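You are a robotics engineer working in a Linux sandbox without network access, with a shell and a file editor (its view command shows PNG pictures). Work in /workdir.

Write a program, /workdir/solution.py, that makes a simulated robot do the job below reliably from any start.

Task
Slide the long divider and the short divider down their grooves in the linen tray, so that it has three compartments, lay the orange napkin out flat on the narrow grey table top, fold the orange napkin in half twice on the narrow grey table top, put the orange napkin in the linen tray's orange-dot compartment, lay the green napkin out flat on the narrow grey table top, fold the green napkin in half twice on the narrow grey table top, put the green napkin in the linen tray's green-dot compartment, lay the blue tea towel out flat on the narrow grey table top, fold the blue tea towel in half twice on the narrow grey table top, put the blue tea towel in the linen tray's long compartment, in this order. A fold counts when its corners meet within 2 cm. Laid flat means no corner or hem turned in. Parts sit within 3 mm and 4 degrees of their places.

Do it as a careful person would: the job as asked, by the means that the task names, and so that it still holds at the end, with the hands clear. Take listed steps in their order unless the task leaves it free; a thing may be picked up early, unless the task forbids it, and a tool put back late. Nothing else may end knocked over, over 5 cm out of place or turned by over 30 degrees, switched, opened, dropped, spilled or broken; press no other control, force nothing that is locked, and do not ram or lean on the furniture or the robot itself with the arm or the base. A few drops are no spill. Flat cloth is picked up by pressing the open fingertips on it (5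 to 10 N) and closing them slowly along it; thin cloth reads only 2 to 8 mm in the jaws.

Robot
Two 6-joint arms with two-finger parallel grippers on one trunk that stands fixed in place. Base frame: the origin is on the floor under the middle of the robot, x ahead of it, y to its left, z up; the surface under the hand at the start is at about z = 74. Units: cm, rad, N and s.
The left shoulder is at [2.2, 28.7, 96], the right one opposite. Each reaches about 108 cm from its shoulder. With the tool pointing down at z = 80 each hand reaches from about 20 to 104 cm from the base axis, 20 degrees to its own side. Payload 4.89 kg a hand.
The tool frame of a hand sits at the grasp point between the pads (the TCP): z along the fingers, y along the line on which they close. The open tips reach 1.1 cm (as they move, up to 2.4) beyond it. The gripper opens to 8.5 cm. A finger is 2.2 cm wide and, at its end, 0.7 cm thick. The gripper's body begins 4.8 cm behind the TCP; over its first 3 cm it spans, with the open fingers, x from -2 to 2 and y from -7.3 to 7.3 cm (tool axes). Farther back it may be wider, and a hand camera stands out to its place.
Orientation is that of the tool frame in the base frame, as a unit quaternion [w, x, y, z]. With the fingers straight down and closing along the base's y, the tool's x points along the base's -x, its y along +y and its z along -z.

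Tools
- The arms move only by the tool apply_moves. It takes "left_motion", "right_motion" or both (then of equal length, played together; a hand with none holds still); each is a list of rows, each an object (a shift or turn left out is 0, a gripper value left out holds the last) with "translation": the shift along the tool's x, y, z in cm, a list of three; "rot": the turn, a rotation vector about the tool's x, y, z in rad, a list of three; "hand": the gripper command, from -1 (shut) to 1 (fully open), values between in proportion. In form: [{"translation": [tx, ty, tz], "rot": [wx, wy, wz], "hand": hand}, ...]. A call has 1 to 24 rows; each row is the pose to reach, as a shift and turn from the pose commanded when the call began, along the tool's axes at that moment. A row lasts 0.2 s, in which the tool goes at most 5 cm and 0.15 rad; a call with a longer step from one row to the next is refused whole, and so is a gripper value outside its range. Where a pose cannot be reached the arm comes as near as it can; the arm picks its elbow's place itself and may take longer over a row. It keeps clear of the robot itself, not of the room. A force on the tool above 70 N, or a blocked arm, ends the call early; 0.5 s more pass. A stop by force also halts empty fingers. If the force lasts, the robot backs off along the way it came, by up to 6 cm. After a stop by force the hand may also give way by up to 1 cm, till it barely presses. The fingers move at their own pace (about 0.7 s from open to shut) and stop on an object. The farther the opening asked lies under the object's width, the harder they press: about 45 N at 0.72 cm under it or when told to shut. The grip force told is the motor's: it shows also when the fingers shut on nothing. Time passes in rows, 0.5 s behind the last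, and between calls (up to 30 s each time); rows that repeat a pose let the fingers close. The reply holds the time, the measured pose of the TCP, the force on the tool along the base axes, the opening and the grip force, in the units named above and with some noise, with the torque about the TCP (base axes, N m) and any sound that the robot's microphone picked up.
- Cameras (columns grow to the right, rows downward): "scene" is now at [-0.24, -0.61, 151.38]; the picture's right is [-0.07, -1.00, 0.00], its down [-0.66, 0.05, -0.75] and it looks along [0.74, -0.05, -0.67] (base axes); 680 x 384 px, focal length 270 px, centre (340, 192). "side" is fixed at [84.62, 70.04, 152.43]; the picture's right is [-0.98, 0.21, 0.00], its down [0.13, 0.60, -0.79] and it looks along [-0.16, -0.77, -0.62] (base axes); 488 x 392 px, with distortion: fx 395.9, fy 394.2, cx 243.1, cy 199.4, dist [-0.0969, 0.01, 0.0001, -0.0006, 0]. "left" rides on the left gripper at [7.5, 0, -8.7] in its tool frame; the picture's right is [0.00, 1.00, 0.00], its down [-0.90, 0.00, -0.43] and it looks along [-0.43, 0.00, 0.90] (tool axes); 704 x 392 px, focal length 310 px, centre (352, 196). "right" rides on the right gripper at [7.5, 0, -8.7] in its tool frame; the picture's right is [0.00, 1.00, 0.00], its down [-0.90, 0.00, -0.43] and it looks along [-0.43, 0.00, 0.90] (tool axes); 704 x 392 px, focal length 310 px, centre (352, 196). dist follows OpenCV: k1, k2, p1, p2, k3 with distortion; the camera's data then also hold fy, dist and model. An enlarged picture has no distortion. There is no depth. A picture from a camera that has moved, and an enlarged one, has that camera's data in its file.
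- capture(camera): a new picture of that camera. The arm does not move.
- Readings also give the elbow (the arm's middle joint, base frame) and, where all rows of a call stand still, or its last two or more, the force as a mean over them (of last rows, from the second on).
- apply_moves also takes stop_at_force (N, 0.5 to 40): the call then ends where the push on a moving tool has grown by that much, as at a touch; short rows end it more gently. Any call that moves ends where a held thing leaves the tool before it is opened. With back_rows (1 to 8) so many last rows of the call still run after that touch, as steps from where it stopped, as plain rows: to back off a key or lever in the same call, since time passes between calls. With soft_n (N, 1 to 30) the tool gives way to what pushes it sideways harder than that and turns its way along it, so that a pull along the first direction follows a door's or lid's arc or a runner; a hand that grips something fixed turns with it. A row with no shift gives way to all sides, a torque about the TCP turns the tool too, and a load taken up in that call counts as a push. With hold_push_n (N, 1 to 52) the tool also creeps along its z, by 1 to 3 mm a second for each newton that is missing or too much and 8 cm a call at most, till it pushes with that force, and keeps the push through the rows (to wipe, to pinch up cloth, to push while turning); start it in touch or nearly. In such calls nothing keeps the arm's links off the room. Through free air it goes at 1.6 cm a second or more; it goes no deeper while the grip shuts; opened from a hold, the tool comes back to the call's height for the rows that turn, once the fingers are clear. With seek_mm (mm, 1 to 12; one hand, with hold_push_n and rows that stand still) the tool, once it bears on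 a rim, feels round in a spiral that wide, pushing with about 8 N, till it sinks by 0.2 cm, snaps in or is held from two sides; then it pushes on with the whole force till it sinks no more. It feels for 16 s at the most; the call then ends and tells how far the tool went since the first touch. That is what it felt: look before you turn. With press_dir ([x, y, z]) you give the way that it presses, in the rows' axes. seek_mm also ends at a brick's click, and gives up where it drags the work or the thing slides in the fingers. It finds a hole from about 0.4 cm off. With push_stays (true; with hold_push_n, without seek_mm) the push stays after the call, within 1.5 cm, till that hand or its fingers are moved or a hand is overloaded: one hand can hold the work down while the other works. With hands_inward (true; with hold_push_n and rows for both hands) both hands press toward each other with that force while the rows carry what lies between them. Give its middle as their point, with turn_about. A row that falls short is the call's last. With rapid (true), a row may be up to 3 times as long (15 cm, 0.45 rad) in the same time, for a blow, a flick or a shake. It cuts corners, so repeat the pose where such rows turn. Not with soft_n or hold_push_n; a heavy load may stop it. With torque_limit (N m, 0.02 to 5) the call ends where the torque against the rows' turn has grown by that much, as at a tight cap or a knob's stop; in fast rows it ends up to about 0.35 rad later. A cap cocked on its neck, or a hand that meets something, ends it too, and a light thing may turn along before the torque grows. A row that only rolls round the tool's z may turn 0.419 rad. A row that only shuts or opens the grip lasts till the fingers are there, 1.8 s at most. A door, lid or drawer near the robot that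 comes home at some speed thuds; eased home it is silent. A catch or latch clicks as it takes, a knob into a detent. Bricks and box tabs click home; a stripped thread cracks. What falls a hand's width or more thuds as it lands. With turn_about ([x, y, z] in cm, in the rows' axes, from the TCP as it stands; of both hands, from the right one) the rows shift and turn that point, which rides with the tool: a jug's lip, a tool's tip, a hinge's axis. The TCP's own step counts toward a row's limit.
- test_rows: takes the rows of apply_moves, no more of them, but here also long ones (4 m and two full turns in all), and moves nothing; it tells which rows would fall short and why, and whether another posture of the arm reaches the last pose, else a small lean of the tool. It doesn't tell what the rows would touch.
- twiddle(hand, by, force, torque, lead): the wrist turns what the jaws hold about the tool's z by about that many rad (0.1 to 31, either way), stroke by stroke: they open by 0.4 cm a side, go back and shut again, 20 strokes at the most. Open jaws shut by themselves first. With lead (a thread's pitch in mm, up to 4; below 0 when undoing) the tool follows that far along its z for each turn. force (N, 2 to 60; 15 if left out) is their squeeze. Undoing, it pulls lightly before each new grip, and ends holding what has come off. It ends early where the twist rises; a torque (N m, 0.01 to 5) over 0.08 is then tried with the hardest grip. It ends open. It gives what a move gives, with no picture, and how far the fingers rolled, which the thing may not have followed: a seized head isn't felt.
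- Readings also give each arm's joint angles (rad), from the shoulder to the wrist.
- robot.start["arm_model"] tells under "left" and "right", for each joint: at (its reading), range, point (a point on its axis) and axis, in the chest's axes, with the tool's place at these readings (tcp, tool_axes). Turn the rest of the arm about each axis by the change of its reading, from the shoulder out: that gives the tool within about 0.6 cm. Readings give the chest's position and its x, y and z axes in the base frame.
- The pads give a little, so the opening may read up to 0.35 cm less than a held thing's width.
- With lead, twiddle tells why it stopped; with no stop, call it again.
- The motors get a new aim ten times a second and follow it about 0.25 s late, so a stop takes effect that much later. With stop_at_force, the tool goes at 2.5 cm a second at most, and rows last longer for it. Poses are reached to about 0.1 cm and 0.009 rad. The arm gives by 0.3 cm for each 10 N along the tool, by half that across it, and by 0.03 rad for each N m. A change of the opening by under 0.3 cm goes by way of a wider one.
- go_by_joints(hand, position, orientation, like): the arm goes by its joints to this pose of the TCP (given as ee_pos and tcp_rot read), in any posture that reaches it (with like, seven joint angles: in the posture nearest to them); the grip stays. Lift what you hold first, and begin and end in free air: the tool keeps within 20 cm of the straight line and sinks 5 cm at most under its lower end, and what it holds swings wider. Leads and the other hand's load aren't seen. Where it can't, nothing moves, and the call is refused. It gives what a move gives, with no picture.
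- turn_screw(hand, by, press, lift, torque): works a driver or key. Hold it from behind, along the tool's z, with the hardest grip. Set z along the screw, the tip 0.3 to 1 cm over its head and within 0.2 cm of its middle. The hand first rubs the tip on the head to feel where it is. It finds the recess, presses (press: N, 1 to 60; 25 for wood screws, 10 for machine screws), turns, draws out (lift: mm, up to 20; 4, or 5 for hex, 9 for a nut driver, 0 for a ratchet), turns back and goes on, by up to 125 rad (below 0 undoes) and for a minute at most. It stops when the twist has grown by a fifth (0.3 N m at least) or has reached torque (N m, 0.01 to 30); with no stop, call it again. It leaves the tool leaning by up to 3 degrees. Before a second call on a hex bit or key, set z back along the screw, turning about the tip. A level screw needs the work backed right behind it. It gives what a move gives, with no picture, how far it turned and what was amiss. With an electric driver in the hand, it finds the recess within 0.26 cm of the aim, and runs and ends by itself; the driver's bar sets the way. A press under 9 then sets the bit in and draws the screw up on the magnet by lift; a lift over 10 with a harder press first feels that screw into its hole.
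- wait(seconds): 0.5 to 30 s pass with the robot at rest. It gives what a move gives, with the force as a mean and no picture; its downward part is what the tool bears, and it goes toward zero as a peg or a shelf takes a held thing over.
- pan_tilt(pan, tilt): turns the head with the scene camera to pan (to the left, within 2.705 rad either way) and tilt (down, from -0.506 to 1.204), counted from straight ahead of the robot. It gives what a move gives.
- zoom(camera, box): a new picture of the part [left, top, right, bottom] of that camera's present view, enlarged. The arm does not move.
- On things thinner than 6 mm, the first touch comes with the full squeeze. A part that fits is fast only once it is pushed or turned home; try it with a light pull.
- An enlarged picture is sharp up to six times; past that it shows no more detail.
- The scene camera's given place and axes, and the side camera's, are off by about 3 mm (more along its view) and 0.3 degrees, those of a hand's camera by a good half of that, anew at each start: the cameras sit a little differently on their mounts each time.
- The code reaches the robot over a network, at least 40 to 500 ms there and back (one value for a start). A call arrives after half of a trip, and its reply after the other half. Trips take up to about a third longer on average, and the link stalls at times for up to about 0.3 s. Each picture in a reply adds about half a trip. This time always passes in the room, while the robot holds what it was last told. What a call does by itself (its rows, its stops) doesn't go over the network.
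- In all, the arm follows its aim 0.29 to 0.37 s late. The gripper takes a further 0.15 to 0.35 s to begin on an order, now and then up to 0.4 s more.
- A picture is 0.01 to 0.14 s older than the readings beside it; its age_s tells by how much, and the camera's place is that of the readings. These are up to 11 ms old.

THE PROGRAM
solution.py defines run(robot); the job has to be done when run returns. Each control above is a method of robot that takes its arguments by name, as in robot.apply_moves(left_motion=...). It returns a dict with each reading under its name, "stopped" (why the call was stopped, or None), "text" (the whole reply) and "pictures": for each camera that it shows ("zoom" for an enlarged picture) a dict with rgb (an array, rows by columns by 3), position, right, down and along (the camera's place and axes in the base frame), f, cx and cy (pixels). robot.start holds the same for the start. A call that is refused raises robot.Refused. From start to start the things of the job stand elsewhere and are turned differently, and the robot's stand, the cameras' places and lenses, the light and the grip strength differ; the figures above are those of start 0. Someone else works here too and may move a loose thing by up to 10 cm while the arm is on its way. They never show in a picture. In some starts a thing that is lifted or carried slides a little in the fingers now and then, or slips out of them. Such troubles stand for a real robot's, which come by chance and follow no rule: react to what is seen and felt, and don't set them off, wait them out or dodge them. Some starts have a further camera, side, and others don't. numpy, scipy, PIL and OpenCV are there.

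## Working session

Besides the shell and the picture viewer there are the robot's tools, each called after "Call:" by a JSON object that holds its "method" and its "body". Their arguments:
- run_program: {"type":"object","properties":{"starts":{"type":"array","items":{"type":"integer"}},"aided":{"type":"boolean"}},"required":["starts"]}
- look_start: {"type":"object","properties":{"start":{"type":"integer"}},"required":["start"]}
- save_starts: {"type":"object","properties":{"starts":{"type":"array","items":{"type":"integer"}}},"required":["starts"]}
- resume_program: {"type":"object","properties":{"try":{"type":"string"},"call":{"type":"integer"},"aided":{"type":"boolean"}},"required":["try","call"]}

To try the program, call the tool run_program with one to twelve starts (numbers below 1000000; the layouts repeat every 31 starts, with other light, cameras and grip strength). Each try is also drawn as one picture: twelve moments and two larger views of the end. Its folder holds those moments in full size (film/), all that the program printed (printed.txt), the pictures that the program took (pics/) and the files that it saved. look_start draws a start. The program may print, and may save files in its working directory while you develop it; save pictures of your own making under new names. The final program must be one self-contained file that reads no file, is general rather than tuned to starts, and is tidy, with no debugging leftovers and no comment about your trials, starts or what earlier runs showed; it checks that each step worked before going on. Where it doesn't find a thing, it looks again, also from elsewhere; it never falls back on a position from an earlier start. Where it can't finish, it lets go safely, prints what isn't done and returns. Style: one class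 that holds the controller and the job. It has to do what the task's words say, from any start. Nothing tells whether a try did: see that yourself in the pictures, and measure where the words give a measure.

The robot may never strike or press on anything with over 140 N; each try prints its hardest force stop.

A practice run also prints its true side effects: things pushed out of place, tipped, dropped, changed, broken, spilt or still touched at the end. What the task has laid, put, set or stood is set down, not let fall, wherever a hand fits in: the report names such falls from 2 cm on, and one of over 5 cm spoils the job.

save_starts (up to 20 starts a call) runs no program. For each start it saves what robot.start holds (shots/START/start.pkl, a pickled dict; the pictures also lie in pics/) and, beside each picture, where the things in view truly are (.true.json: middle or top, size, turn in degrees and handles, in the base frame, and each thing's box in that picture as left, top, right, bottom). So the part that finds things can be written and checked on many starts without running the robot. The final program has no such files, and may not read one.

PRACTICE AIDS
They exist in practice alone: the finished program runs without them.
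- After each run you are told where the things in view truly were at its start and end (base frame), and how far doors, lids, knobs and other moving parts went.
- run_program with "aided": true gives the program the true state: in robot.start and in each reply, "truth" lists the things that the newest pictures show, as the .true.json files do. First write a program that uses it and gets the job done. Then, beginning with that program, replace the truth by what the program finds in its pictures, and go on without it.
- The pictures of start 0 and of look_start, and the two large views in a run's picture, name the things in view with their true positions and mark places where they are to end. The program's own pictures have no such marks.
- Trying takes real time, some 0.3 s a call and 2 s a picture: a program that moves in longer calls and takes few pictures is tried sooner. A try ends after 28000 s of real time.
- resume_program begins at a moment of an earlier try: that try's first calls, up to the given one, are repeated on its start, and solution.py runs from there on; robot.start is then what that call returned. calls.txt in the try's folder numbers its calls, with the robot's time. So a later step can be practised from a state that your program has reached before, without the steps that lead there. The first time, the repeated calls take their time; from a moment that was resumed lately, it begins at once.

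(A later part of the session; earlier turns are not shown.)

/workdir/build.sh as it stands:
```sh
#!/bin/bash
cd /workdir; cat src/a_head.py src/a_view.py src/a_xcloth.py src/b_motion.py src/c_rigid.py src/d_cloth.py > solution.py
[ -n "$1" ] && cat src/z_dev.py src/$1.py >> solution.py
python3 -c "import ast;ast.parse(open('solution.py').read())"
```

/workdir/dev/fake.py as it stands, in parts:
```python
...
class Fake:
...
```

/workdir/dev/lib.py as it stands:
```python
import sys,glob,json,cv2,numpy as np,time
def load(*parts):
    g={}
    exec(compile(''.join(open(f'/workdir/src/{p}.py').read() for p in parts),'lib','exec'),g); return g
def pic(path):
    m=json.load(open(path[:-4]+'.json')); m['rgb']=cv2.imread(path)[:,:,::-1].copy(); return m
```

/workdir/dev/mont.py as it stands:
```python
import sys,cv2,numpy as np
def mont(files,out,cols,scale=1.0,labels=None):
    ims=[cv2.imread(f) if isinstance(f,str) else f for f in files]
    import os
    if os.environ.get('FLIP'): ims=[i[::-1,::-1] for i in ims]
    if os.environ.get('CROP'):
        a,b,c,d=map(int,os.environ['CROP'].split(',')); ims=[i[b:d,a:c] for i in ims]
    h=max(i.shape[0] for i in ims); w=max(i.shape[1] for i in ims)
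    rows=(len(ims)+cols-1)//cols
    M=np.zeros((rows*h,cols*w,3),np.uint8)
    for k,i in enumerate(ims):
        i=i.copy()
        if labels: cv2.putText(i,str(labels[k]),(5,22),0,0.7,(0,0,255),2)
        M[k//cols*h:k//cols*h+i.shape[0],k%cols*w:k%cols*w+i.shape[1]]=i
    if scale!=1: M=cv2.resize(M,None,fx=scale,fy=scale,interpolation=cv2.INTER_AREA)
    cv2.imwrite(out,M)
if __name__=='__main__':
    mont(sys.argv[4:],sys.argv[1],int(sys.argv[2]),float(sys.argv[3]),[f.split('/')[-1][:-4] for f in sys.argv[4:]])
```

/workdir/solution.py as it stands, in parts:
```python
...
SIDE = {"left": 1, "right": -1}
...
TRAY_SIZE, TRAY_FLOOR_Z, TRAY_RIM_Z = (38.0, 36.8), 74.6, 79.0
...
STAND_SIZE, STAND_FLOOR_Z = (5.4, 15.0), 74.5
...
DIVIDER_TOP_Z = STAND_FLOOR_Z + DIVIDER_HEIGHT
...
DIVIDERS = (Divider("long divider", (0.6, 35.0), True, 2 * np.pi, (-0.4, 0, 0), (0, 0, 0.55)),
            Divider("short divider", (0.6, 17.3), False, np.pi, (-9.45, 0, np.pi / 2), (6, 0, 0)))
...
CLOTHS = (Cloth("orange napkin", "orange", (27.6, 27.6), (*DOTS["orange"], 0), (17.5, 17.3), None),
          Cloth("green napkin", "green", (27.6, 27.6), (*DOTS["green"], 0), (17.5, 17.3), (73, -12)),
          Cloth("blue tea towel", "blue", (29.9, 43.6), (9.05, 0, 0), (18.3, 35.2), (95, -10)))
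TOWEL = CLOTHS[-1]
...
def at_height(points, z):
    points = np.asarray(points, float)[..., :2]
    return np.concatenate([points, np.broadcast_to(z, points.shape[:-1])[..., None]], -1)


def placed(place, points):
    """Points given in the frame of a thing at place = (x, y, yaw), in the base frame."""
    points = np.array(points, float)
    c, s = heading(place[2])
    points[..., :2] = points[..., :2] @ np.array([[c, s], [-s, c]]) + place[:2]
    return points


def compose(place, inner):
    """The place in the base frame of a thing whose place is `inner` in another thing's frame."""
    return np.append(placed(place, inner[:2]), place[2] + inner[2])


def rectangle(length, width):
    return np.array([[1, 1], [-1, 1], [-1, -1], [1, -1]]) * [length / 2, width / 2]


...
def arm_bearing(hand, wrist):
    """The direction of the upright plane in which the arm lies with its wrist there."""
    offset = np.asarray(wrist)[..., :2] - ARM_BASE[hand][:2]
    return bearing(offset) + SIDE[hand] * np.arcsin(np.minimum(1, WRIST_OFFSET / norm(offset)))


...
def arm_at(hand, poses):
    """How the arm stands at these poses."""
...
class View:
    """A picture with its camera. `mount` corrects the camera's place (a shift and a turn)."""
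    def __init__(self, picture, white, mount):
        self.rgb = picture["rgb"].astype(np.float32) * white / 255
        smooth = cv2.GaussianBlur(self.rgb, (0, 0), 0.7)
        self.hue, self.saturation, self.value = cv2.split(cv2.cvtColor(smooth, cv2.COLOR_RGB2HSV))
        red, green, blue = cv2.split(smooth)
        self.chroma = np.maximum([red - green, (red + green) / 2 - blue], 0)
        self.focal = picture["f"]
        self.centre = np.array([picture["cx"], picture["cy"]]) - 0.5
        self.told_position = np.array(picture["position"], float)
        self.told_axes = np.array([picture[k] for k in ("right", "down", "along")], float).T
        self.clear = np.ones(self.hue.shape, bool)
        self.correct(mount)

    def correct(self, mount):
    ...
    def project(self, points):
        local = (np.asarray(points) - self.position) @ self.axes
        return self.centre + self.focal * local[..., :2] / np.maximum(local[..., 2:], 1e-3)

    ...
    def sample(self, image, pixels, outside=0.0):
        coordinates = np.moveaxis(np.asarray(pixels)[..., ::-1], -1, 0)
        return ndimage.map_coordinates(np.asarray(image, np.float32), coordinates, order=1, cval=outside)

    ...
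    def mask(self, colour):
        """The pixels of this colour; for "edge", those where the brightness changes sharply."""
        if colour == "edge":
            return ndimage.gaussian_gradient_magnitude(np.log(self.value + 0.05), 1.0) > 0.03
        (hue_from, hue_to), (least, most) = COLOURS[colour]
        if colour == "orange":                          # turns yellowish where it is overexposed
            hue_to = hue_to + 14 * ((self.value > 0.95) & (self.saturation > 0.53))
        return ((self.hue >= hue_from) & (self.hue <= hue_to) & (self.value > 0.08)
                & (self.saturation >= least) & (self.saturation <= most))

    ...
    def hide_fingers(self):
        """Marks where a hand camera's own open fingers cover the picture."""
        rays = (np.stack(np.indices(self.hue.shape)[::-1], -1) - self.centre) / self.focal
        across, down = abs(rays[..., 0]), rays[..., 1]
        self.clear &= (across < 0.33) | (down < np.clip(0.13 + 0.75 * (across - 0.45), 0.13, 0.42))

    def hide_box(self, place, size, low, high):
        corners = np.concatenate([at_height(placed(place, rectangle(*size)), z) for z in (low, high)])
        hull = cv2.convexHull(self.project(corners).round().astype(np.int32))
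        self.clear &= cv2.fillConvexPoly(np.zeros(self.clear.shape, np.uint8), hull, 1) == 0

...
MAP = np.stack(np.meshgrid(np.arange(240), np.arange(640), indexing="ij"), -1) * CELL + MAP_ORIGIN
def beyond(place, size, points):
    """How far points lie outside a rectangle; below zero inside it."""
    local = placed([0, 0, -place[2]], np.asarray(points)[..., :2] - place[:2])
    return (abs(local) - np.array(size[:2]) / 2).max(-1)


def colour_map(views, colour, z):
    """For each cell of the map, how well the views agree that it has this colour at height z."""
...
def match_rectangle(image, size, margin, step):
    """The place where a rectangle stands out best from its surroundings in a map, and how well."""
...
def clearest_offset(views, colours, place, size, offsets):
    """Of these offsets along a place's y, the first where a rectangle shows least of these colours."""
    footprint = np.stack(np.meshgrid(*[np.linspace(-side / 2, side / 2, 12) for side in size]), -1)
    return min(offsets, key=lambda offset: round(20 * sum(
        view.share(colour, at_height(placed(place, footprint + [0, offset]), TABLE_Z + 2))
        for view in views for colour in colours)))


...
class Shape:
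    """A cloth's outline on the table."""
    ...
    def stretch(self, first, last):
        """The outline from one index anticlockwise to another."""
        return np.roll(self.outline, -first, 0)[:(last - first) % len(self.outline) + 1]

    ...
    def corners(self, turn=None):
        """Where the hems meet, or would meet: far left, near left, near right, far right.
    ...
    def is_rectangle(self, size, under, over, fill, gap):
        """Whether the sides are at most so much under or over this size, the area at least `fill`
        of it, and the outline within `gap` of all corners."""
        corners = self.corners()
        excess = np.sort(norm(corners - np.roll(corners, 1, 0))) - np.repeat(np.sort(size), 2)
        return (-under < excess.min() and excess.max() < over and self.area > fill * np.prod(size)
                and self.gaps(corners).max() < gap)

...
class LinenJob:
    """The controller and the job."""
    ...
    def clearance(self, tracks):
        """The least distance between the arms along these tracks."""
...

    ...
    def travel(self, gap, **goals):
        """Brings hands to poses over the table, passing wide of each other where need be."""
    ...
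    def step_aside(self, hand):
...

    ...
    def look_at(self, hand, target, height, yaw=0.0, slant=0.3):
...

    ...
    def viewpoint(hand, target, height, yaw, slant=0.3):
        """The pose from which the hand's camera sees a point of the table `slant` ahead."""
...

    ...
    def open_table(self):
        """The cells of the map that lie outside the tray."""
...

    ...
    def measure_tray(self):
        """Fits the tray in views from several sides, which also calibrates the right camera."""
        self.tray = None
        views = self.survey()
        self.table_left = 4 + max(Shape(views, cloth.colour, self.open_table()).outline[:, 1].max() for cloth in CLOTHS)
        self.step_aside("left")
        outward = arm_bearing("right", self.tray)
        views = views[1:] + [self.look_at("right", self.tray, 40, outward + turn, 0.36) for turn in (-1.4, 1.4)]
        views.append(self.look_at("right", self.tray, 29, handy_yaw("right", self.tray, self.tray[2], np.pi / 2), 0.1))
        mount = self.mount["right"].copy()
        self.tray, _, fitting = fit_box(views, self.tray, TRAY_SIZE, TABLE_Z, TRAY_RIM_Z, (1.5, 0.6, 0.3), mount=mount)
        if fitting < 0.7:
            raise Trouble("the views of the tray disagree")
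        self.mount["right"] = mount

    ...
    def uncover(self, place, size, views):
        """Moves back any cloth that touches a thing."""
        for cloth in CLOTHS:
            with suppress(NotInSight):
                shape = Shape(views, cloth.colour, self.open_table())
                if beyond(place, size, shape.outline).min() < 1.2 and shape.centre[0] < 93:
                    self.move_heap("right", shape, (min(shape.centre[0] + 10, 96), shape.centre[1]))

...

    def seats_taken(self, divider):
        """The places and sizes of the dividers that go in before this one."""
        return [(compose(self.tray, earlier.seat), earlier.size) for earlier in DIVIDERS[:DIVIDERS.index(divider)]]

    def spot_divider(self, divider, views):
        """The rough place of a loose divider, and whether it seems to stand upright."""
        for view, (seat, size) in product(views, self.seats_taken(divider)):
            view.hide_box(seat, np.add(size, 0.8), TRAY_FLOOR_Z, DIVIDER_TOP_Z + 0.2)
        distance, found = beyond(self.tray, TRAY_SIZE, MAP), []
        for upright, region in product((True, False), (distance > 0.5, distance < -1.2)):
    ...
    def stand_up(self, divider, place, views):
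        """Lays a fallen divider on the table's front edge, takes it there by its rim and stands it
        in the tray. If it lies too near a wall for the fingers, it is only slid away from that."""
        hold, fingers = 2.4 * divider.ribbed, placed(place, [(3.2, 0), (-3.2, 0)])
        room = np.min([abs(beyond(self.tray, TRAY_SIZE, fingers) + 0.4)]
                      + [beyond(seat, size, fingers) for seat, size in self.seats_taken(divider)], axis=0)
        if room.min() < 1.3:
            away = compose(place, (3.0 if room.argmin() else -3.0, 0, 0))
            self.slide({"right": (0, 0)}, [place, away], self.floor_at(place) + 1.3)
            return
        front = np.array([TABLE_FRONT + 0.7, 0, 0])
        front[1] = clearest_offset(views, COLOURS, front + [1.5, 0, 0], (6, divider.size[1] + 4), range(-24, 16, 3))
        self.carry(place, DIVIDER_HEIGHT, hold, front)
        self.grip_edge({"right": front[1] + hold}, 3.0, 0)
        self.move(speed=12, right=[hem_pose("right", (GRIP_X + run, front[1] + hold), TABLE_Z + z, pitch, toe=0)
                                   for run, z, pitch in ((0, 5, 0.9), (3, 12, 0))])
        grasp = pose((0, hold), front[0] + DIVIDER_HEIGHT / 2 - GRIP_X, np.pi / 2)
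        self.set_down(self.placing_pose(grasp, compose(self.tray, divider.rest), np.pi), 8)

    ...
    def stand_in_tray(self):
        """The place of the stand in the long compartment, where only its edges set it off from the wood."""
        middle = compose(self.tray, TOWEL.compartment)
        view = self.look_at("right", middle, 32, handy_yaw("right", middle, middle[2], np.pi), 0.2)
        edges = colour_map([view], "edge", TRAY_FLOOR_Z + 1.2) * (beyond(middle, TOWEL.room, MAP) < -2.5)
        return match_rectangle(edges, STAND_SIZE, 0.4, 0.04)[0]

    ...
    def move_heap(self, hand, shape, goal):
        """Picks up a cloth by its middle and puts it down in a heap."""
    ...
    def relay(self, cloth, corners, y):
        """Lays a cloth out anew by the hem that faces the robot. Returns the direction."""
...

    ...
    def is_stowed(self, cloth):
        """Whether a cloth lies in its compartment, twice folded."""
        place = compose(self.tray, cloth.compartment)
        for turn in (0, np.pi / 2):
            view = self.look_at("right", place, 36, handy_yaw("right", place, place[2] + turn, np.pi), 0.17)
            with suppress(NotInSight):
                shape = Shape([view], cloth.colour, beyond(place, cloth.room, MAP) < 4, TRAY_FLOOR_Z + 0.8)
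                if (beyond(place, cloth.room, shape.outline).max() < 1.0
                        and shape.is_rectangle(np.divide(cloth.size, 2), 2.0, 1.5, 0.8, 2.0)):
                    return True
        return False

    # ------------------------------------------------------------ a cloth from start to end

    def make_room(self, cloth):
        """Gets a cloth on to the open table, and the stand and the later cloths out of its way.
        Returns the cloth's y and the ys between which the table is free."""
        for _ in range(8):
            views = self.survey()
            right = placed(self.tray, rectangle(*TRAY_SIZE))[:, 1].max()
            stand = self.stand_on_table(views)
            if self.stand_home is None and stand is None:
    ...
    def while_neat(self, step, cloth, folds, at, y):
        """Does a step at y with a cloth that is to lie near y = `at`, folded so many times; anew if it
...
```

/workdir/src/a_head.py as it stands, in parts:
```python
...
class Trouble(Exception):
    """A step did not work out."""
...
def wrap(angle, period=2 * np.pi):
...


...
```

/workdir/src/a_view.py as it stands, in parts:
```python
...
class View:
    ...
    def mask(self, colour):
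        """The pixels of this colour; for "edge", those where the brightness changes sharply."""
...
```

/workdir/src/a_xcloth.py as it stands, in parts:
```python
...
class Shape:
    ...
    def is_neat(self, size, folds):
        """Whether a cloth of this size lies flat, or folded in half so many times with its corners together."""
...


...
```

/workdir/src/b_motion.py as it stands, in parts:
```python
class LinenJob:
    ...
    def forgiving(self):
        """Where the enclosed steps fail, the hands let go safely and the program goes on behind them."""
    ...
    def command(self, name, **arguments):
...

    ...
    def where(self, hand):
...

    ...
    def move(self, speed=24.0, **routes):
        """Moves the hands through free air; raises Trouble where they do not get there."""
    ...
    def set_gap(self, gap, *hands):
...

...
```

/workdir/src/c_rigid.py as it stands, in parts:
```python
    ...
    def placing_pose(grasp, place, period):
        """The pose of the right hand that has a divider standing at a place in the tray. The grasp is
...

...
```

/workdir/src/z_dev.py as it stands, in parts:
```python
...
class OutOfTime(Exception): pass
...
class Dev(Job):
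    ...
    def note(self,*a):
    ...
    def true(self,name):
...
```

```bash
cd /workdir; cat > /tmp/t.py <<'E'
import sys; sys.path.insert(0,'/workdir/dev')
import fake,importlib.util,os,numpy as np,glob,time,cv2
sp=importlib.util.spec_from_file_location('sol','/workdir/solution.py'); m=importlib.util.module_from_spec(sp); sp.loader.exec_module(m)
os.makedirs('/tmp/fake',exist_ok=True); os.chdir('/tmp/fake')
from lib import pic
from mont import mont
np.set_printoptions(precision=2,suppress=True,linewidth=160)
def view(run,n):
    P=pic(glob.glob(f'/workdir/runs/{run}/p{n:03d}*.png')[0]); v=m.View(P,np.array(P['white'],np.float32),np.array(P['mount'])); v.hide_fingers(); v.P=P; return v
def tplace(v,name):
    t=v.P['truth'][name]; return np.array([*t['centre'][:2],np.radians(t['yaw'])])
def job(v):
    b=m.LinenJob.__new__(m.LinenJob); b.tray=np.array(v.P['tray']) if v.P.get('tray') else tplace(v,'linen tray'); b.table_left=38; return b
def shape(run,p,col):
    V=[view(run,n) for n in (p-1,p)]; return m.Shape(V,col,job(V[1]).open_table())
E
cp /tmp/t.py dev/t.py; cd /tmp; cat > /tmp/a.py <<'E'
from t import *
ims=[]
for run,p in (('028_start1',105),('028_start8',87),('028_start13',None)):
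    if p is None: p=int(sorted(glob.glob(f'/workdir/runs/{run}/p*look_at.png'))[-1].split('/')[-1][1:4])
    v=view(run,p); b=job(v); mid=m.compose(b.tray,m.TOWEL.compartment)
    for th in (0.02,0.03,0.05):
        v.mask=lambda c:m.ndimage.gaussian_gradient_magnitude(np.log(v.value + 0.05), 1.0) > th
        e=m.colour_map([v],'edge',75.8)*(m.beyond(mid,m.TOWEL.room,m.MAP)<-2.5)
        pl,sc=m.match_rectangle(e,m.STAND_SIZE,0.4,0.04); t=tplace(v,'divider stand')
        print(run,th,pl,t,sc, m.placed([0,0,-t[2]],pl[:2]-t[:2]))
        f=f'e{len(ims)}.png'; cv2.imwrite(f,(e[20:220,60:330][::-1,::-1]*255).astype(np.uint8)); ims.append(f)
mont(ims,'/tmp/a.png',3,1.5)
for k in (0,1,2,4,5,8,9,10,11,13,16,24):
    run=f'028_start{k}'; V=[view(run,1),view(run,2)]; b=job(V[1]); out=[]
    for d in m.DIVIDERS[:1]:
        pl,up=b.spot_divider(d,V); t=tplace(V[1],d.name); out+=[pl-t,up,[round(m.beyond(tplace(V[1],dd.name)+[0,0,0],dd.size,m.Shape(V,'orange',b.open_table()).outline).min(),1) for dd in m.DIVIDERS]]
    try:
        V=[view(run,15),view(run,16)]
        im=m.colour_map(V,'wood',74.9)*((m.beyond(b.tray, m.TRAY_SIZE, m.MAP) > 2) & (m.MAP[..., 0] < 104.5)& (m.MAP[..., 1] > b.tray[1]) & (m.MAP[..., 1] < 38))
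        out+=['empty',m.match_rectangle(im,m.STAND_SIZE,0.4,0.04)[1]]
        for c in m.CLOTHS:
            try: out.append(m.Shape(V[1:],c.colour,~b.open_table(),75.6).area)
            except m.Trouble: out.append(None)
    except IndexError: pass
    print(k,*out)
E
python3 /tmp/a.py
```

```text
028_start1 0.02 [ 70.5  -54.5    0.12] [ 82.7  -54.4   -1.43] 0.32589683 [ -1.6 -12.1]
028_start1 0.03 [ 70.75 -55.5    0.12] [ 82.7  -54.4   -1.43] 0.33498234 [ -0.57 -11.99]
028_start1 0.05 [ 71.5  -55.25   3.08] [ 82.7  -54.4   -1.43] 0.34651816 [ -0.72 -11.21]
028_start8 0.02 [ 72.5  -65.25   1.12] [ 81.2  -66.2   -1.57] 0.31799498 [-0.95 -8.7 ]
028_start8 0.03 [ 69.25 -67.75   0.  ] [ 81.2  -66.2   -1.57] 0.32049412 [  1.55 -11.95]
028_start8 0.05 [ 69.5 -67.5   3. ] [ 81.2  -66.2   -1.57] 0.3297111 [  1.3 -11.7]
028_start13 0.02 [ 70.25 -68.     0.04] [ 82.1  -67.1   -1.59] 0.3194254 [  1.11 -11.83]
028_start13 0.03 [ 70.25 -68.75   3.08] [ 82.1  -67.1   -1.59] 0.33223557 [  1.86 -11.82]
028_start13 0.05 [ 70.5 -68.    3. ] [ 82.1  -67.1   -1.59] 0.34324214 [  1.1  -11.58]
0 [ 0.3  -0.45  0.01] True [np.float64(10.0), np.float64(6.3)] empty 0.34080815 None None None
1 [ 0.   -0.05  3.14] True [np.float64(5.6), np.float64(1.9)] empty 0.3471423 71.125 None None
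2 [ 0.4  -0.3  -0.02] True [np.float64(10.1), np.float64(6.4)] empty 0.3485817 None None None
4 [ 0.45 -0.2   3.15] True [np.float64(14.0), np.float64(10.3)] empty 0.35582396 None None None
5 [ 0.6 -0.1  0. ] True [np.float64(3.8), np.float64(0.1)] empty 0.34633097 53.0625 None None
8 [ 0.3  -0.15 -0.01] True [np.float64(8.8), np.float64(5.0)] empty 0.35088435 None None None
9 [0.55 0.55 3.15] True [np.float64(12.1), np.float64(5.6)] empty 0.34517062 None None None
10 [0.55 0.55 3.15] True [np.float64(14.4), np.float64(10.7)]
11 [ 0.15 -0.1   3.13] True [np.float64(17.0), np.float64(13.3)]
13 [ 0.1  -0.35  3.16] True [np.float64(14.8), np.float64(11.2)] empty 0.3479068 None None None
16 [ 0.25 -0.2   3.13] True [np.float64(7.9), np.float64(4.2)] empty 0.35043064 None None None
24 [ 0.15 -0.1   0.  ] True [np.float64(13.7), np.float64(10.0)] empty 0.3528493 114.1875 None None
```

View /tmp/a.png

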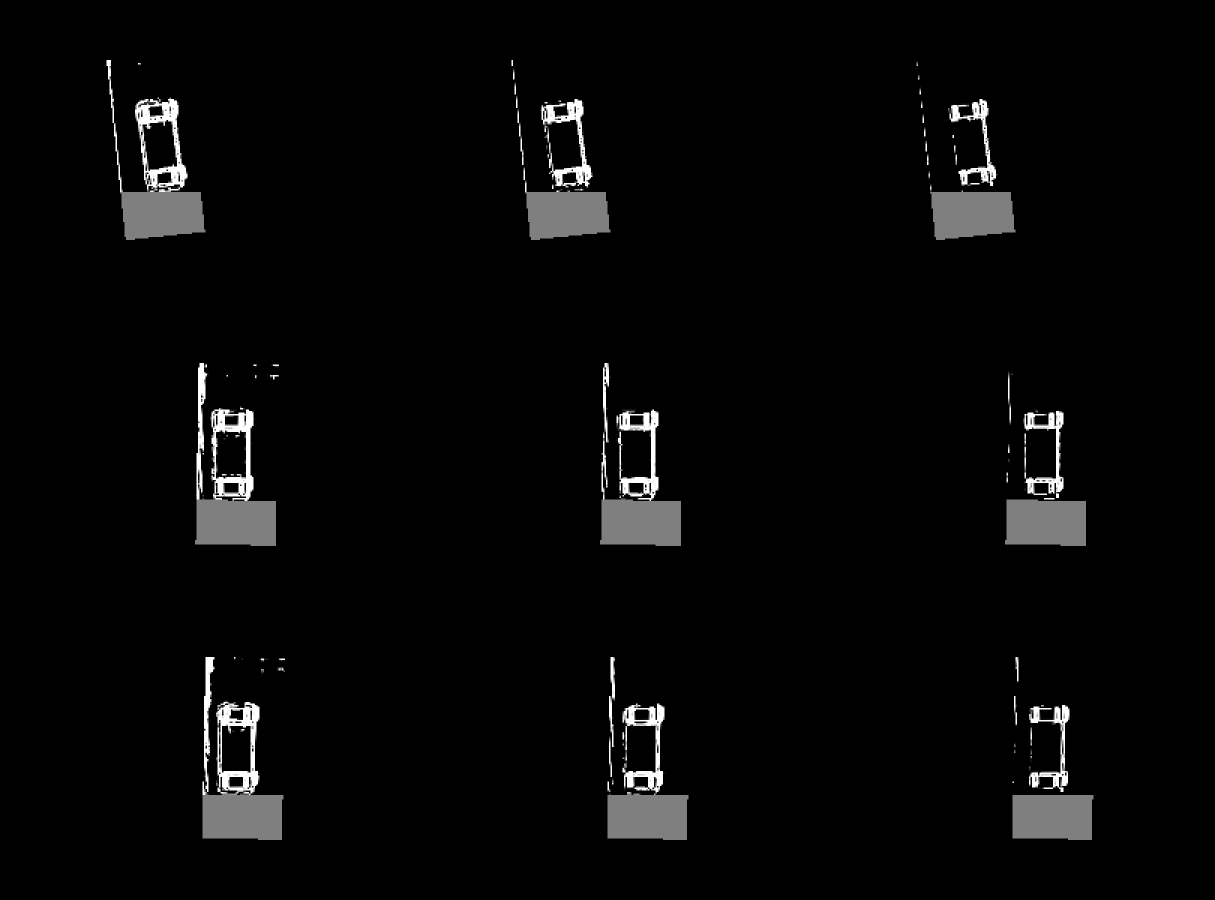

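```bash
cd /tmp; cat > /tmp/a.py <<'E'
from t import *
ims=[]
for run,p in (('028_start1',105),('028_start8',87),('028_start13',None)):
    if p is None: p=int(sorted(glob.glob(f'/workdir/runs/{run}/p*look_at.png'))[-1].split('/')[-1][1:4])
    v=view(run,p); b=job(v); mid=m.compose(b.tray,m.TOWEL.compartment)
    for th in (0.02,0.03,0.05):
        v.mask=lambda c:m.ndimage.gaussian_gradient_magnitude(np.log(v.value + 0.05), 1.0) > th
        e=(m.colour_map([v],'edge',75.8)>0.6)*(m.beyond(mid,m.TOWEL.room,m.MAP)<-2.5)
        pl,sc=m.match_rectangle(e.astype(np.float32),m.STAND_SIZE,0.4,0.04); t=tplace(v,'divider stand')
        print(run,th,sc, m.placed([0,0,-t[2]],pl[:2]-t[:2]),m.wrap(pl[2]-t[2],np.pi))
for run,p in (('028_start1',16),('028_start5',16),('028_start24',16),('028_start0',int(sorted(glob.glob('/workdir/runs/028_start0/p*right_intray.png'))[-1].split('/')[-1][1:4]))):
    v=view(run,p); im=(np.clip(v.rgb,0,1)*255).astype(np.uint8)[:,:,::-1].copy(); o=im.copy(); o[v.mask('orange')]=(255,0,255)
    f=f'e{len(ims)}.png'; cv2.imwrite(f,np.hstack([im[::-1,::-1],o[::-1,::-1]])); ims.append(f)
mont(ims,'/tmp/a.png',1,0.9)
E
python3 /tmp/a.py
```

```text
028_start1 0.02 0.2986389 [0.35 0.  ] -0.0304226669544434
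028_start1 0.03 0.29791456 [ 0.32 -0.25] 0.009577333045557523
028_start1 0.05 0.26210666 [0.35 0.  ] -0.0304226669544434
028_start8 0.02 0.33946142 [ 0.3 -0.2] -0.01079632679489606
028_start8 0.03 0.31489328 [ 0.3  -0.45] -0.01079632679489606
028_start8 0.05 0.2652364 [ 0.3  -0.45] -0.01079632679489606
028_start13 0.02 0.34995532 [0.4  0.16] 0.006656965725047037
028_start13 0.03 0.31347358 [ 0.4  -0.09] 0.006656965725047037
028_start13 0.05 0.2496885 [ 0.41 -0.34] 0.006656965725047037
```

View /tmp/a.png

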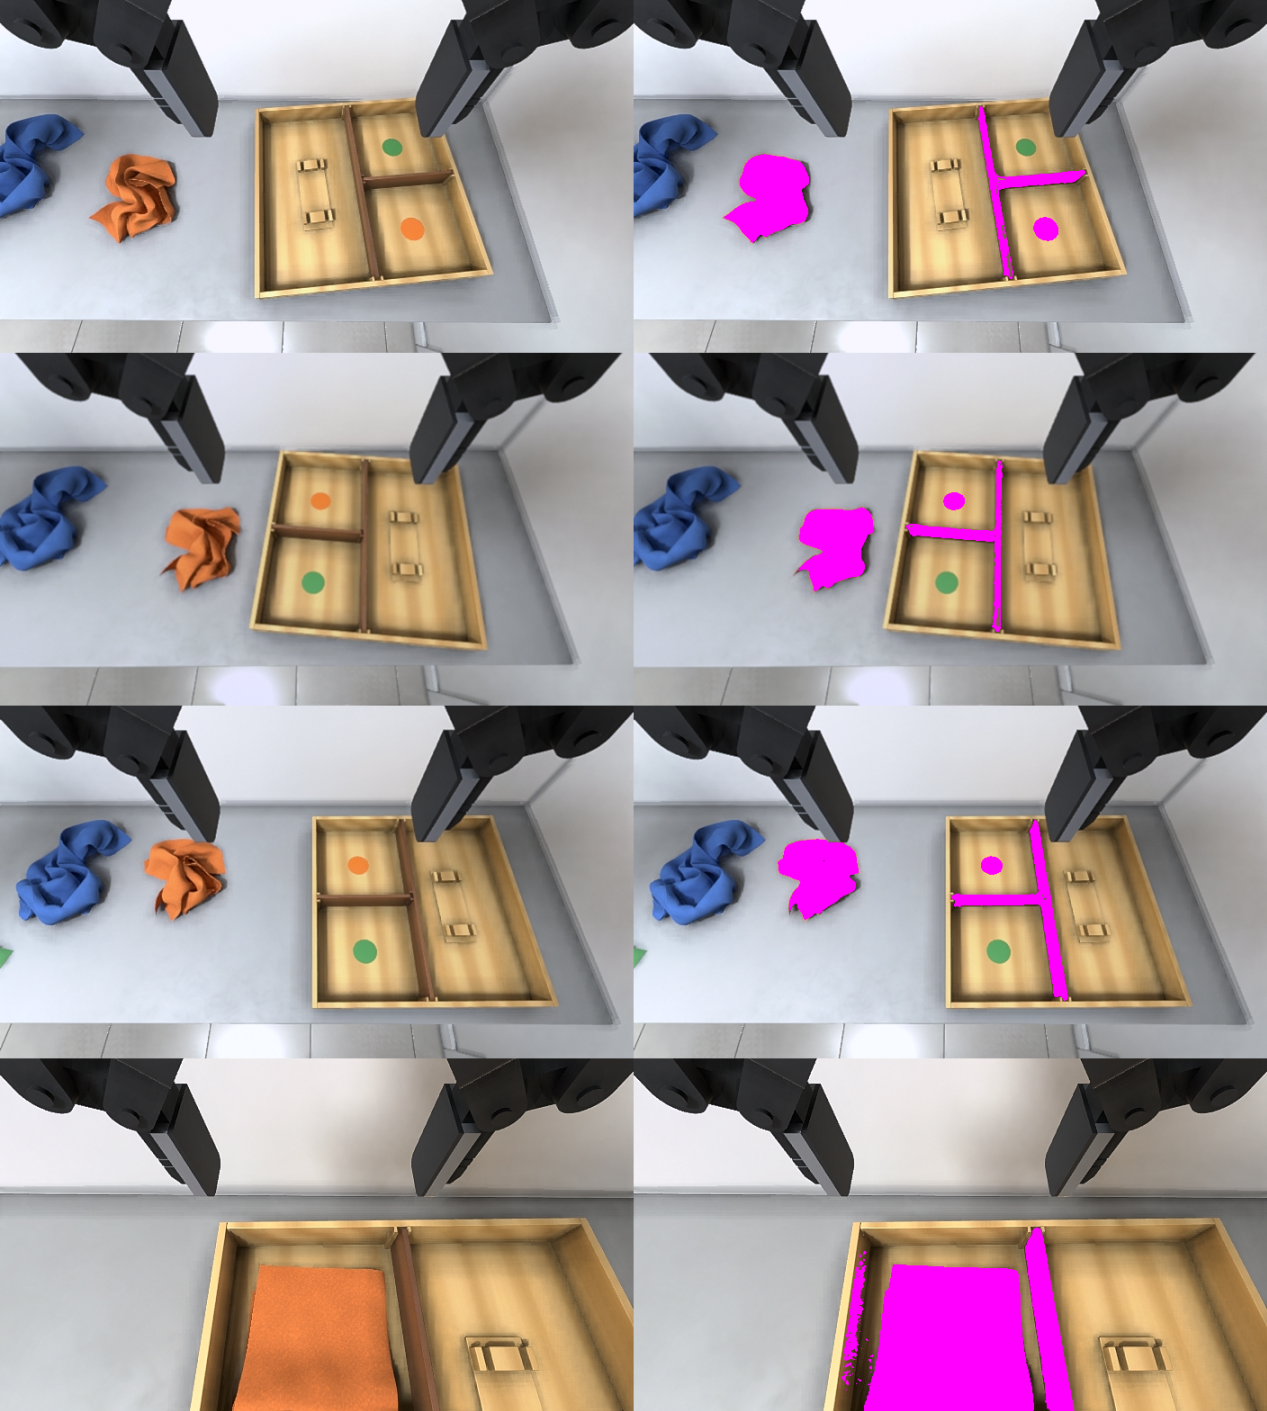

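```bash
cd /workdir; cat > dev/ed.py <<'E'
def sub(path,a,b):
    path='/workdir/src/'+path+'.py'; s=open(path).read(); assert s.count(a)==1,(path,s.count(a),a); open(path,'w').write(s.replace(a,b))
E
python3 - <<'E'
import sys; sys.path.insert(0,'dev')
from ed import sub
sub('c_rigid','''        edges = colour_map([view], "edge", TRAY_FLOOR_Z + 1.2) * (beyond(middle, TOWEL.room, MAP) < -2.5)
        return match_rectangle(edges, STAND_SIZE, 0.4, 0.04)[0]''','''        edges = (colour_map([view], "edge", TRAY_FLOOR_Z + 1.2) > 0.6) & (beyond(middle, TOWEL.room, MAP) < -2.5)
        return match_rectangle(edges.astype(np.float32), STAND_SIZE, 0.4, 0.04)[0]''')
sub('a_view','''        self.clear = np.ones(self.hue.shape, bool)
''','''        self.clear = np.ones(self.hue.shape, bool)
        self.darkest = 0.08                             # darker pixels have no colour
''')
sub('a_view','(self.value > 0.08)','(self.value > self.darkest)')
sub('a_view','''for side in size]), -1)
''','''for side in size]), -1)
    footprint = footprint[abs(footprint[..., 0]) > 0.6]
''')
sub('a_view','''    """Of these offsets along a place's y, the first where a rectangle shows least of these colours."""''','''    """Of these offsets along a place's y, the first where a rectangle shows least of these colours
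    to both sides of its middle."""''')
sub('c_rigid','''    def seats_taken(self, divider):
        """The places and sizes of the dividers that go in before this one."""
        return [(compose(self.tray, earlier.seat), earlier.size) for earlier in DIVIDERS[:DIVIDERS.index(divider)]]

    def spot_divider(self, divider, views):
        """The rough place of a loose divider, and whether it seems to stand upright."""
        for view, (seat, size) in product(views, self.seats_taken(divider)):
            view.hide_box(seat, np.add(size, 0.8), TRAY_FLOOR_Z, DIVIDER_TOP_Z + 0.2)
''','''    def hide_seated(self, views, dividers):
        for view, divider in product(views, dividers):
            view.hide_box(compose(self.tray, divider.seat), np.add(divider.size, 0.8), TRAY_FLOOR_Z, DIVIDER_TOP_Z + 0.2)

    def spot_divider(self, divider, views):
        """The rough place of a loose divider, and whether it seems to stand upright."""
        self.hide_seated(views, DIVIDERS[:DIVIDERS.index(divider)])
''')
sub('c_rigid','''        room = np.min([abs(beyond(self.tray, TRAY_SIZE, fingers) + 0.4)]
                      + [beyond(seat, size, fingers) for seat, size in self.seats_taken(divider)], axis=0)
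''','''        room = abs(beyond(self.tray, TRAY_SIZE, fingers) + 0.4)
        for seated in DIVIDERS[:DIVIDERS.index(divider)]:
            room = np.minimum(room, beyond(compose(self.tray, seated.seat), seated.size, fingers))
''')
sub('d_cloth','''            with suppress(NotInSight):
                shape = Shape([view], cloth.colour, beyond(place, cloth.room, MAP) < 4, TRAY_FLOOR_Z + 0.8)
''','''            middle = at_height(placed(place, rectangle(7, 7)), TRAY_FLOOR_Z)
            view.darkest = 0.6 * np.median(view.sample(view.value, view.project(middle)))
            with suppress(NotInSight):
                shape = Shape([view], cloth.colour, beyond(place, cloth.room, MAP) < 0.3, TRAY_FLOOR_Z + 0.8)
''')
sub('d_cloth','''                if (beyond(place, cloth.room, shape.outline).max() < 1.0
                        and shape.is_rectangle(np.divide(cloth.size, 2), 2.0, 1.5, 0.8, 2.0)):
''','''                if shape.is_rectangle(np.divide(cloth.size, 2), 2.0, 1.6, 0.8, 2.0):
''')
sub('d_cloth','''                self.step_aside("left")
                view = self.look_at("right", self.tray, 44, arm_bearing("right", self.tray), 0.35)
                self.move_heap("right", Shape([view], cloth.colour, ~self.open_table(), TRAY_FLOOR_Z + 1), (88, right + 20))
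                continue
''','''                self.take_out(cloth, (88, right + 20))
                continue
''')
sub('d_cloth','''    # ------------------------------------------------------------ a cloth from start to end
''','''    def take_out(self, cloth, goal):
        """Takes a cloth out of the tray and puts it on the table."""
        self.step_aside("left")
        view = self.look_at("right", self.tray, 44, arm_bearing("right", self.tray), 0.35)
        self.hide_seated([view], DIVIDERS)
        self.move_heap("right", Shape([view], cloth.colour, ~self.open_table(), TRAY_FLOOR_Z + 1), goal)

    # ------------------------------------------------------------ a cloth from start to end
''')
E
./build.sh full
cat > dev/smoke.py <<'E'
import sys; sys.path.insert(0,'/workdir/dev')
import fake,importlib.util,os,numpy as np,glob,time,cv2,json,traceback
sp=importlib.util.spec_from_file_location('sol','/workdir/solution.py'); m=importlib.util.module_from_spec(sp); sp.loader.exec_module(m)
os.makedirs('/tmp/fake',exist_ok=True); os.chdir('/tmp/fake')
class V:
    clear=np.ones((4,4),bool)
    def mask(s,c): return np.zeros((4,4),bool)
    def share(s,*a): return 0
class S(m.Job):
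    def locate_tray(self,v,t): return True
    def look(self,h): return V()
    def look_ahead(self): return None
    def view_cloth(self,cloth,y):
        y=np.clip(y,-25,15)
        self.travel(m.OPEN, **{hand: self.viewpoint(hand, (79, y + 13 * m.SIDE[hand]), 47, 0, 0.4) for hand in m.HANDS})
        return self.shape()
    def shape(self):
        m.colour_map=lambda *a:((m.beyond(self.place,self.size,m.MAP)<0)&(a[1]=='x')).astype(np.float32)
        return m.Shape([],'x',m.MAP[...,0]>0)
    def slide(self,spots,places,*z):
        super().slide(spots,places,*z)
        a,b=np.array(places[0],float),np.array(places[-1],float)
        loc=np.append(m.placed([0,0,-a[2]],self.place[:2]-a[:2]),self.place[2]-a[2])
        self.place=m.compose(b,loc)
        if self.sloppy: self.place+=[2,0,0.05]; self.sloppy=False
        q=round(self.place[2]/(np.pi/2)); self.place[2]-=q*np.pi/2; self.size=np.roll(self.size,q)
    def let_go(self,depth,th):
        super().let_go(depth,th)
        if self.folding:
            self.place=self.place+[self.size[0]/4,0,0]; self.size=self.size*[0.5,1]
    def play(self,tracks,**o):
        c=self.clearance(tracks); self.minc=min(self.minc,c)
        if c<1: print('      close %.1f'%c,[(f.name,f.lineno) for f in traceback.extract_stack()[-5:-1]],{h:np.round(p[-1],1) for h,(p,g) in tracks.items()})
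        for h,(p,g) in tracks.items():
            a=m.arm_at(h,np.array(p)); self.maxroll=max(self.maxroll,abs(a.roll).max()); self.maxs=max(self.maxs,a.stretch.max())
        return super().play(tracks,**o)
    def rep(self,tag):
        self.line+=' | %s c%.1f r%.1f s%.0f'%(tag,self.minc,self.maxroll,self.maxs); self.minc=99; self.maxroll=self.maxs=0
m.find_corner=lambda *a:None
m.hanging_length=lambda *a:None
for k in map(int,sys.argv[1:]):
  for cloth in m.CLOTHS:
    f=fake.Fake(k); b=S(f); b.minc=99; b.maxroll=b.maxs=0; b.folding=b.sloppy=False; T={t['name']:t for t in f.start['truth']}
    t=T['linen tray']; b.tray=np.array([*t['centre'][:2],np.radians(t['yaw'])])
    edge=m.placed(b.tray,m.rectangle(*m.TRAY_SIZE))[:,1].max()
    g=np.array(T['green napkin']['corners'])[:,1]
    left={'orange':g.min(),'green':g.max()-15,'blue':g.max()+4}[cloth.colour]
    y=(edge+left)/2
    b.line='%d %s y %.0f'%(k,cloth.colour,y)
    try:
        b.place=np.array([64+cloth.size[0]/2,y+1,0.1]); b.size=np.array(cloth.size)
        sh=b.view_cloth(cloth,y)
        b.relay(cloth,sh.corners(),y); b.rep('relay')
        b.place=np.array([63.5+cloth.size[0]/2,y,0.0]); b.folding=True
        b.while_neat(b.fold,cloth,0,y,y); b.rep('fold1')
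        y2=min(left-18,0) if cloth.colour!='blue' else left-25
        b.sloppy=True
        b.while_neat(b.fold,cloth,1,y,y2); b.rep('fold2')
        b.while_neat(b.stow,cloth,2,y2,y2); b.rep('stow')
    except Exception: traceback.print_exc()
    print(b.line)
E
python3 dev/smoke.py 0 24 18 12
```

```text
0 orange y -13 | relay c9.3 r1.6 s79 | fold1 c9.1 r1.6 s80 | fold2 c3.2 r1.6 s79 | stow c6.1 r2.0 s79
0 green y -9 | relay c9.3 r1.5 s80 | fold1 c9.1 r1.5 s79 | fold2 c3.3 r1.5 s78 | stow c6.1 r2.0 s78
      close 0.9 [('bring_forward', 1312), ('view_cloth', 15), ('travel', 858), ('move', 840)] {'left': array([ 66.6,  26.3, 109.9,   0. ,   0. ,   0. ]), 'right': array([ 66.6,   0.3, 109.9,   0. ,   0. ,   0. ])}
      close 0.9 [('slide', 21), ('slide', 1270), ('travel', 858), ('move', 840)] {'right': array([67.3, 12.6, 74.8,  0.4,  0. ,  0. ]), 'left': array([96.2, 13.9, 74.8, -0.4,  0.2, -0. ])}
      close 0.9 [('bring_forward', 1312), ('view_cloth', 15), ('travel', 858), ('move', 840)] {'left': array([ 66.6,  26.3, 109.9,   0. ,   0. ,   0. ]), 'right': array([ 66.6,   0.3, 109.9,   0. ,   0. ,   0. ])}
0 blue y 0 | relay c11.1 r1.5 s79 | fold1 c11.1 r1.5 s79 | fold2 c0.9 r1.5 s79 | stow c8.1 r2.2 s80
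24 orange y -26 | relay c9.4 r1.9 s80 | fold1 c9.1 r2.0 s80 | fold2 c3.3 r1.8 s79 | stow c6.1 r2.2 s79
24 green y -22 | relay c9.4 r1.8 s80 | fold1 c9.3 r1.8 s80 | fold2 c3.3 r1.7 s79 | stow c6.1 r2.2 s79
24 blue y -13 | relay c11.1 r1.7 s79 | fold1 c11.1 r1.7 s79 | fold2 c1.4 r1.7 s80 | stow c7.4 r2.3 s79
18 orange y -12 | relay c9.4 r1.6 s79 | fold1 c9.3 r1.6 s79 | fold2 c3.2 r1.6 s79 | stow c6.1 r1.9 s79
18 green y -8 | relay c9.4 r1.5 s79 | fold1 c9.1 r1.5 s79 | fold2 c3.3 r1.5 s78 | stow c6.1 r1.9 s78
      close 0.9 [('bring_forward', 1312), ('view_cloth', 15), ('travel', 858), ('move', 840)] {'left': array([ 66.6,  26.3, 109.9,   0. ,   0. ,   0. ]), 'right': array([ 66.6,   0.3, 109.9,   0. ,   0. ,   0. ])}
      close 0.9 [('slide', 21), ('slide', 1270), ('travel', 858), ('move', 840)] {'right': array([67.3, 12.6, 74.8,  0.4,  0. ,  0. ]), 'left': array([96.2, 13.9, 74.8, -0.4,  0.2, -0. ])}
      close 0.9 [('bring_forward', 1312), ('view_cloth', 15), ('travel', 858), ('move', 840)] {'left': array([ 66.6,  26.3, 109.9,   0. ,   0. ,   0. ]), 'right': array([ 66.6,   0.3, 109.9,   0. ,   0. ,   0. ])}
18 blue y 1 | relay c11.1 r1.5 s79 | fold1 c11.1 r1.5 s79 | fold2 c0.9 r1.5 s79 | stow c8.1 r2.1 s80
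12 orange y -24 | relay c9.3 r1.8 s80 | fold1 c9.1 r1.9 s80 | fold2 c3.2 r1.7 s79 | stow c6.1 r2.3 s79
12 green y -20 | relay c9.3 r1.7 s80 | fold1 c9.1 r1.8 s80 | fold2 c3.2 r1.7 s79 | stow c6.1 r2.3 s79
12 blue y -11 | relay c11.1 r1.7 s79 | fold1 c11.1 r1.7 s79 | fold2 c1.4 r1.6 s80 | stow c7.4 r2.5 s79
```

```bash
cd /workdir; python3 - <<'E'
import sys; sys.path.insert(0,'dev')
from ed import sub
sub('d_cloth','''    def while_neat(self, step, cloth, folds, at, y):
        """Does a step at y with a cloth that is to lie near y = `at`, folded so many times; anew if it
        fails and leaves the cloth as neat as it was."""
        for _ in range(3):
            shape = self.view_cloth(cloth, at)
            if not shape.is_neat(cloth.size, folds):
                raise Trouble(f"the {cloth.name} does not lie neatly")
            with self.forgiving():
                return step(cloth, shape.corners(), y)
''','''    def neat_corners(self, cloth, folds, y):
        """The corners of a cloth that is to lie near this y, neatly folded so many times."""
        shape = self.view_cloth(cloth, y)
        if not shape.is_neat(cloth.size, folds):
            raise Trouble(f"the {cloth.name} does not lie neatly")
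        return shape.corners()

    def while_neat(self, step, cloth, folds, at, y):
        """Does a step at y with a cloth that lies near y = `at`, folded so many times; anew if the
        step fails but leaves the cloth as neat as it was."""
        for _ in range(3):
            corners = self.neat_corners(cloth, folds, at)
            with self.forgiving():
                return step(cloth, corners, y)
''')
sub('d_cloth','''        if cloth is TOWEL and self.view_cloth(cloth, second).is_neat(cloth.size, 2):
''','''        if cloth is TOWEL:
            self.neat_corners(cloth, 2, second)
''')
sub('z_dev',"if who=='while_neat' and","if who=='neat_corners' and")
E
cat > src/drop.py <<'E'
PLAN={0:(0,'lift'),1:(0,'view'),2:(0,'low'),3:(1,'lift'),4:(1,'view'),5:(1,'low'),6:(0,'mid'),7:None,8:(1,'mid'),9:(0,'view'),10:(1,'view'),11:None,
 12:(0,'lift'),13:(0,'view'),14:(0,'mid'),15:(1,'lift'),16:(1,'view'),17:(1,'mid'),18:(0,'mid'),19:(0,'view'),20:(1,'view'),21:(1,'mid'),22:(0,'lift'),23:(1,'lift'),24:(0,'view')}
class Drop(Dev):
    done=False
    def insert_divider(self,d,grasp):
        p=PLAN.get(self.layout)
        if p and not self.done and DIVIDERS[p[0]] is d:
            self.done=True
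            aim=self.placing_pose(grasp,compose(self.tray,d.seat),d.period); vp=self.viewpoint('right',self.tray,38,aim[3],0.3); now=self.where('right')
            goal={'lift':now+[0.5,-1.5,0,0.1,0.05,0],'view':vp+[0,0,0,0,0.04,0.03],'mid':0.5*now+0.5*vp,'low':aim+[0.5,0.4,7,0.03,0.03,0]}[p[1]]
            self.move(right=[goal]); self.set_gap(3,'right'); self.command('wait',seconds=1); self.note('DROPPED',p)
            raise Trouble('dropped')
        super().insert_divider(d,grasp)
    def find_divider(self,d,*a):
        r=super().find_divider(d,*a); self.note('true',self.true(d.name)); return r
    def flatten(self,*a): raise OutOfTime()
def run(robot):
    b=Drop(robot); b.limit=800
    try: b.run()
    except OutOfTime: pass
    except Exception: b.note(traceback.format_exc())
    b.note('END')
E
./build.sh drop
```

```text
(no output)
```

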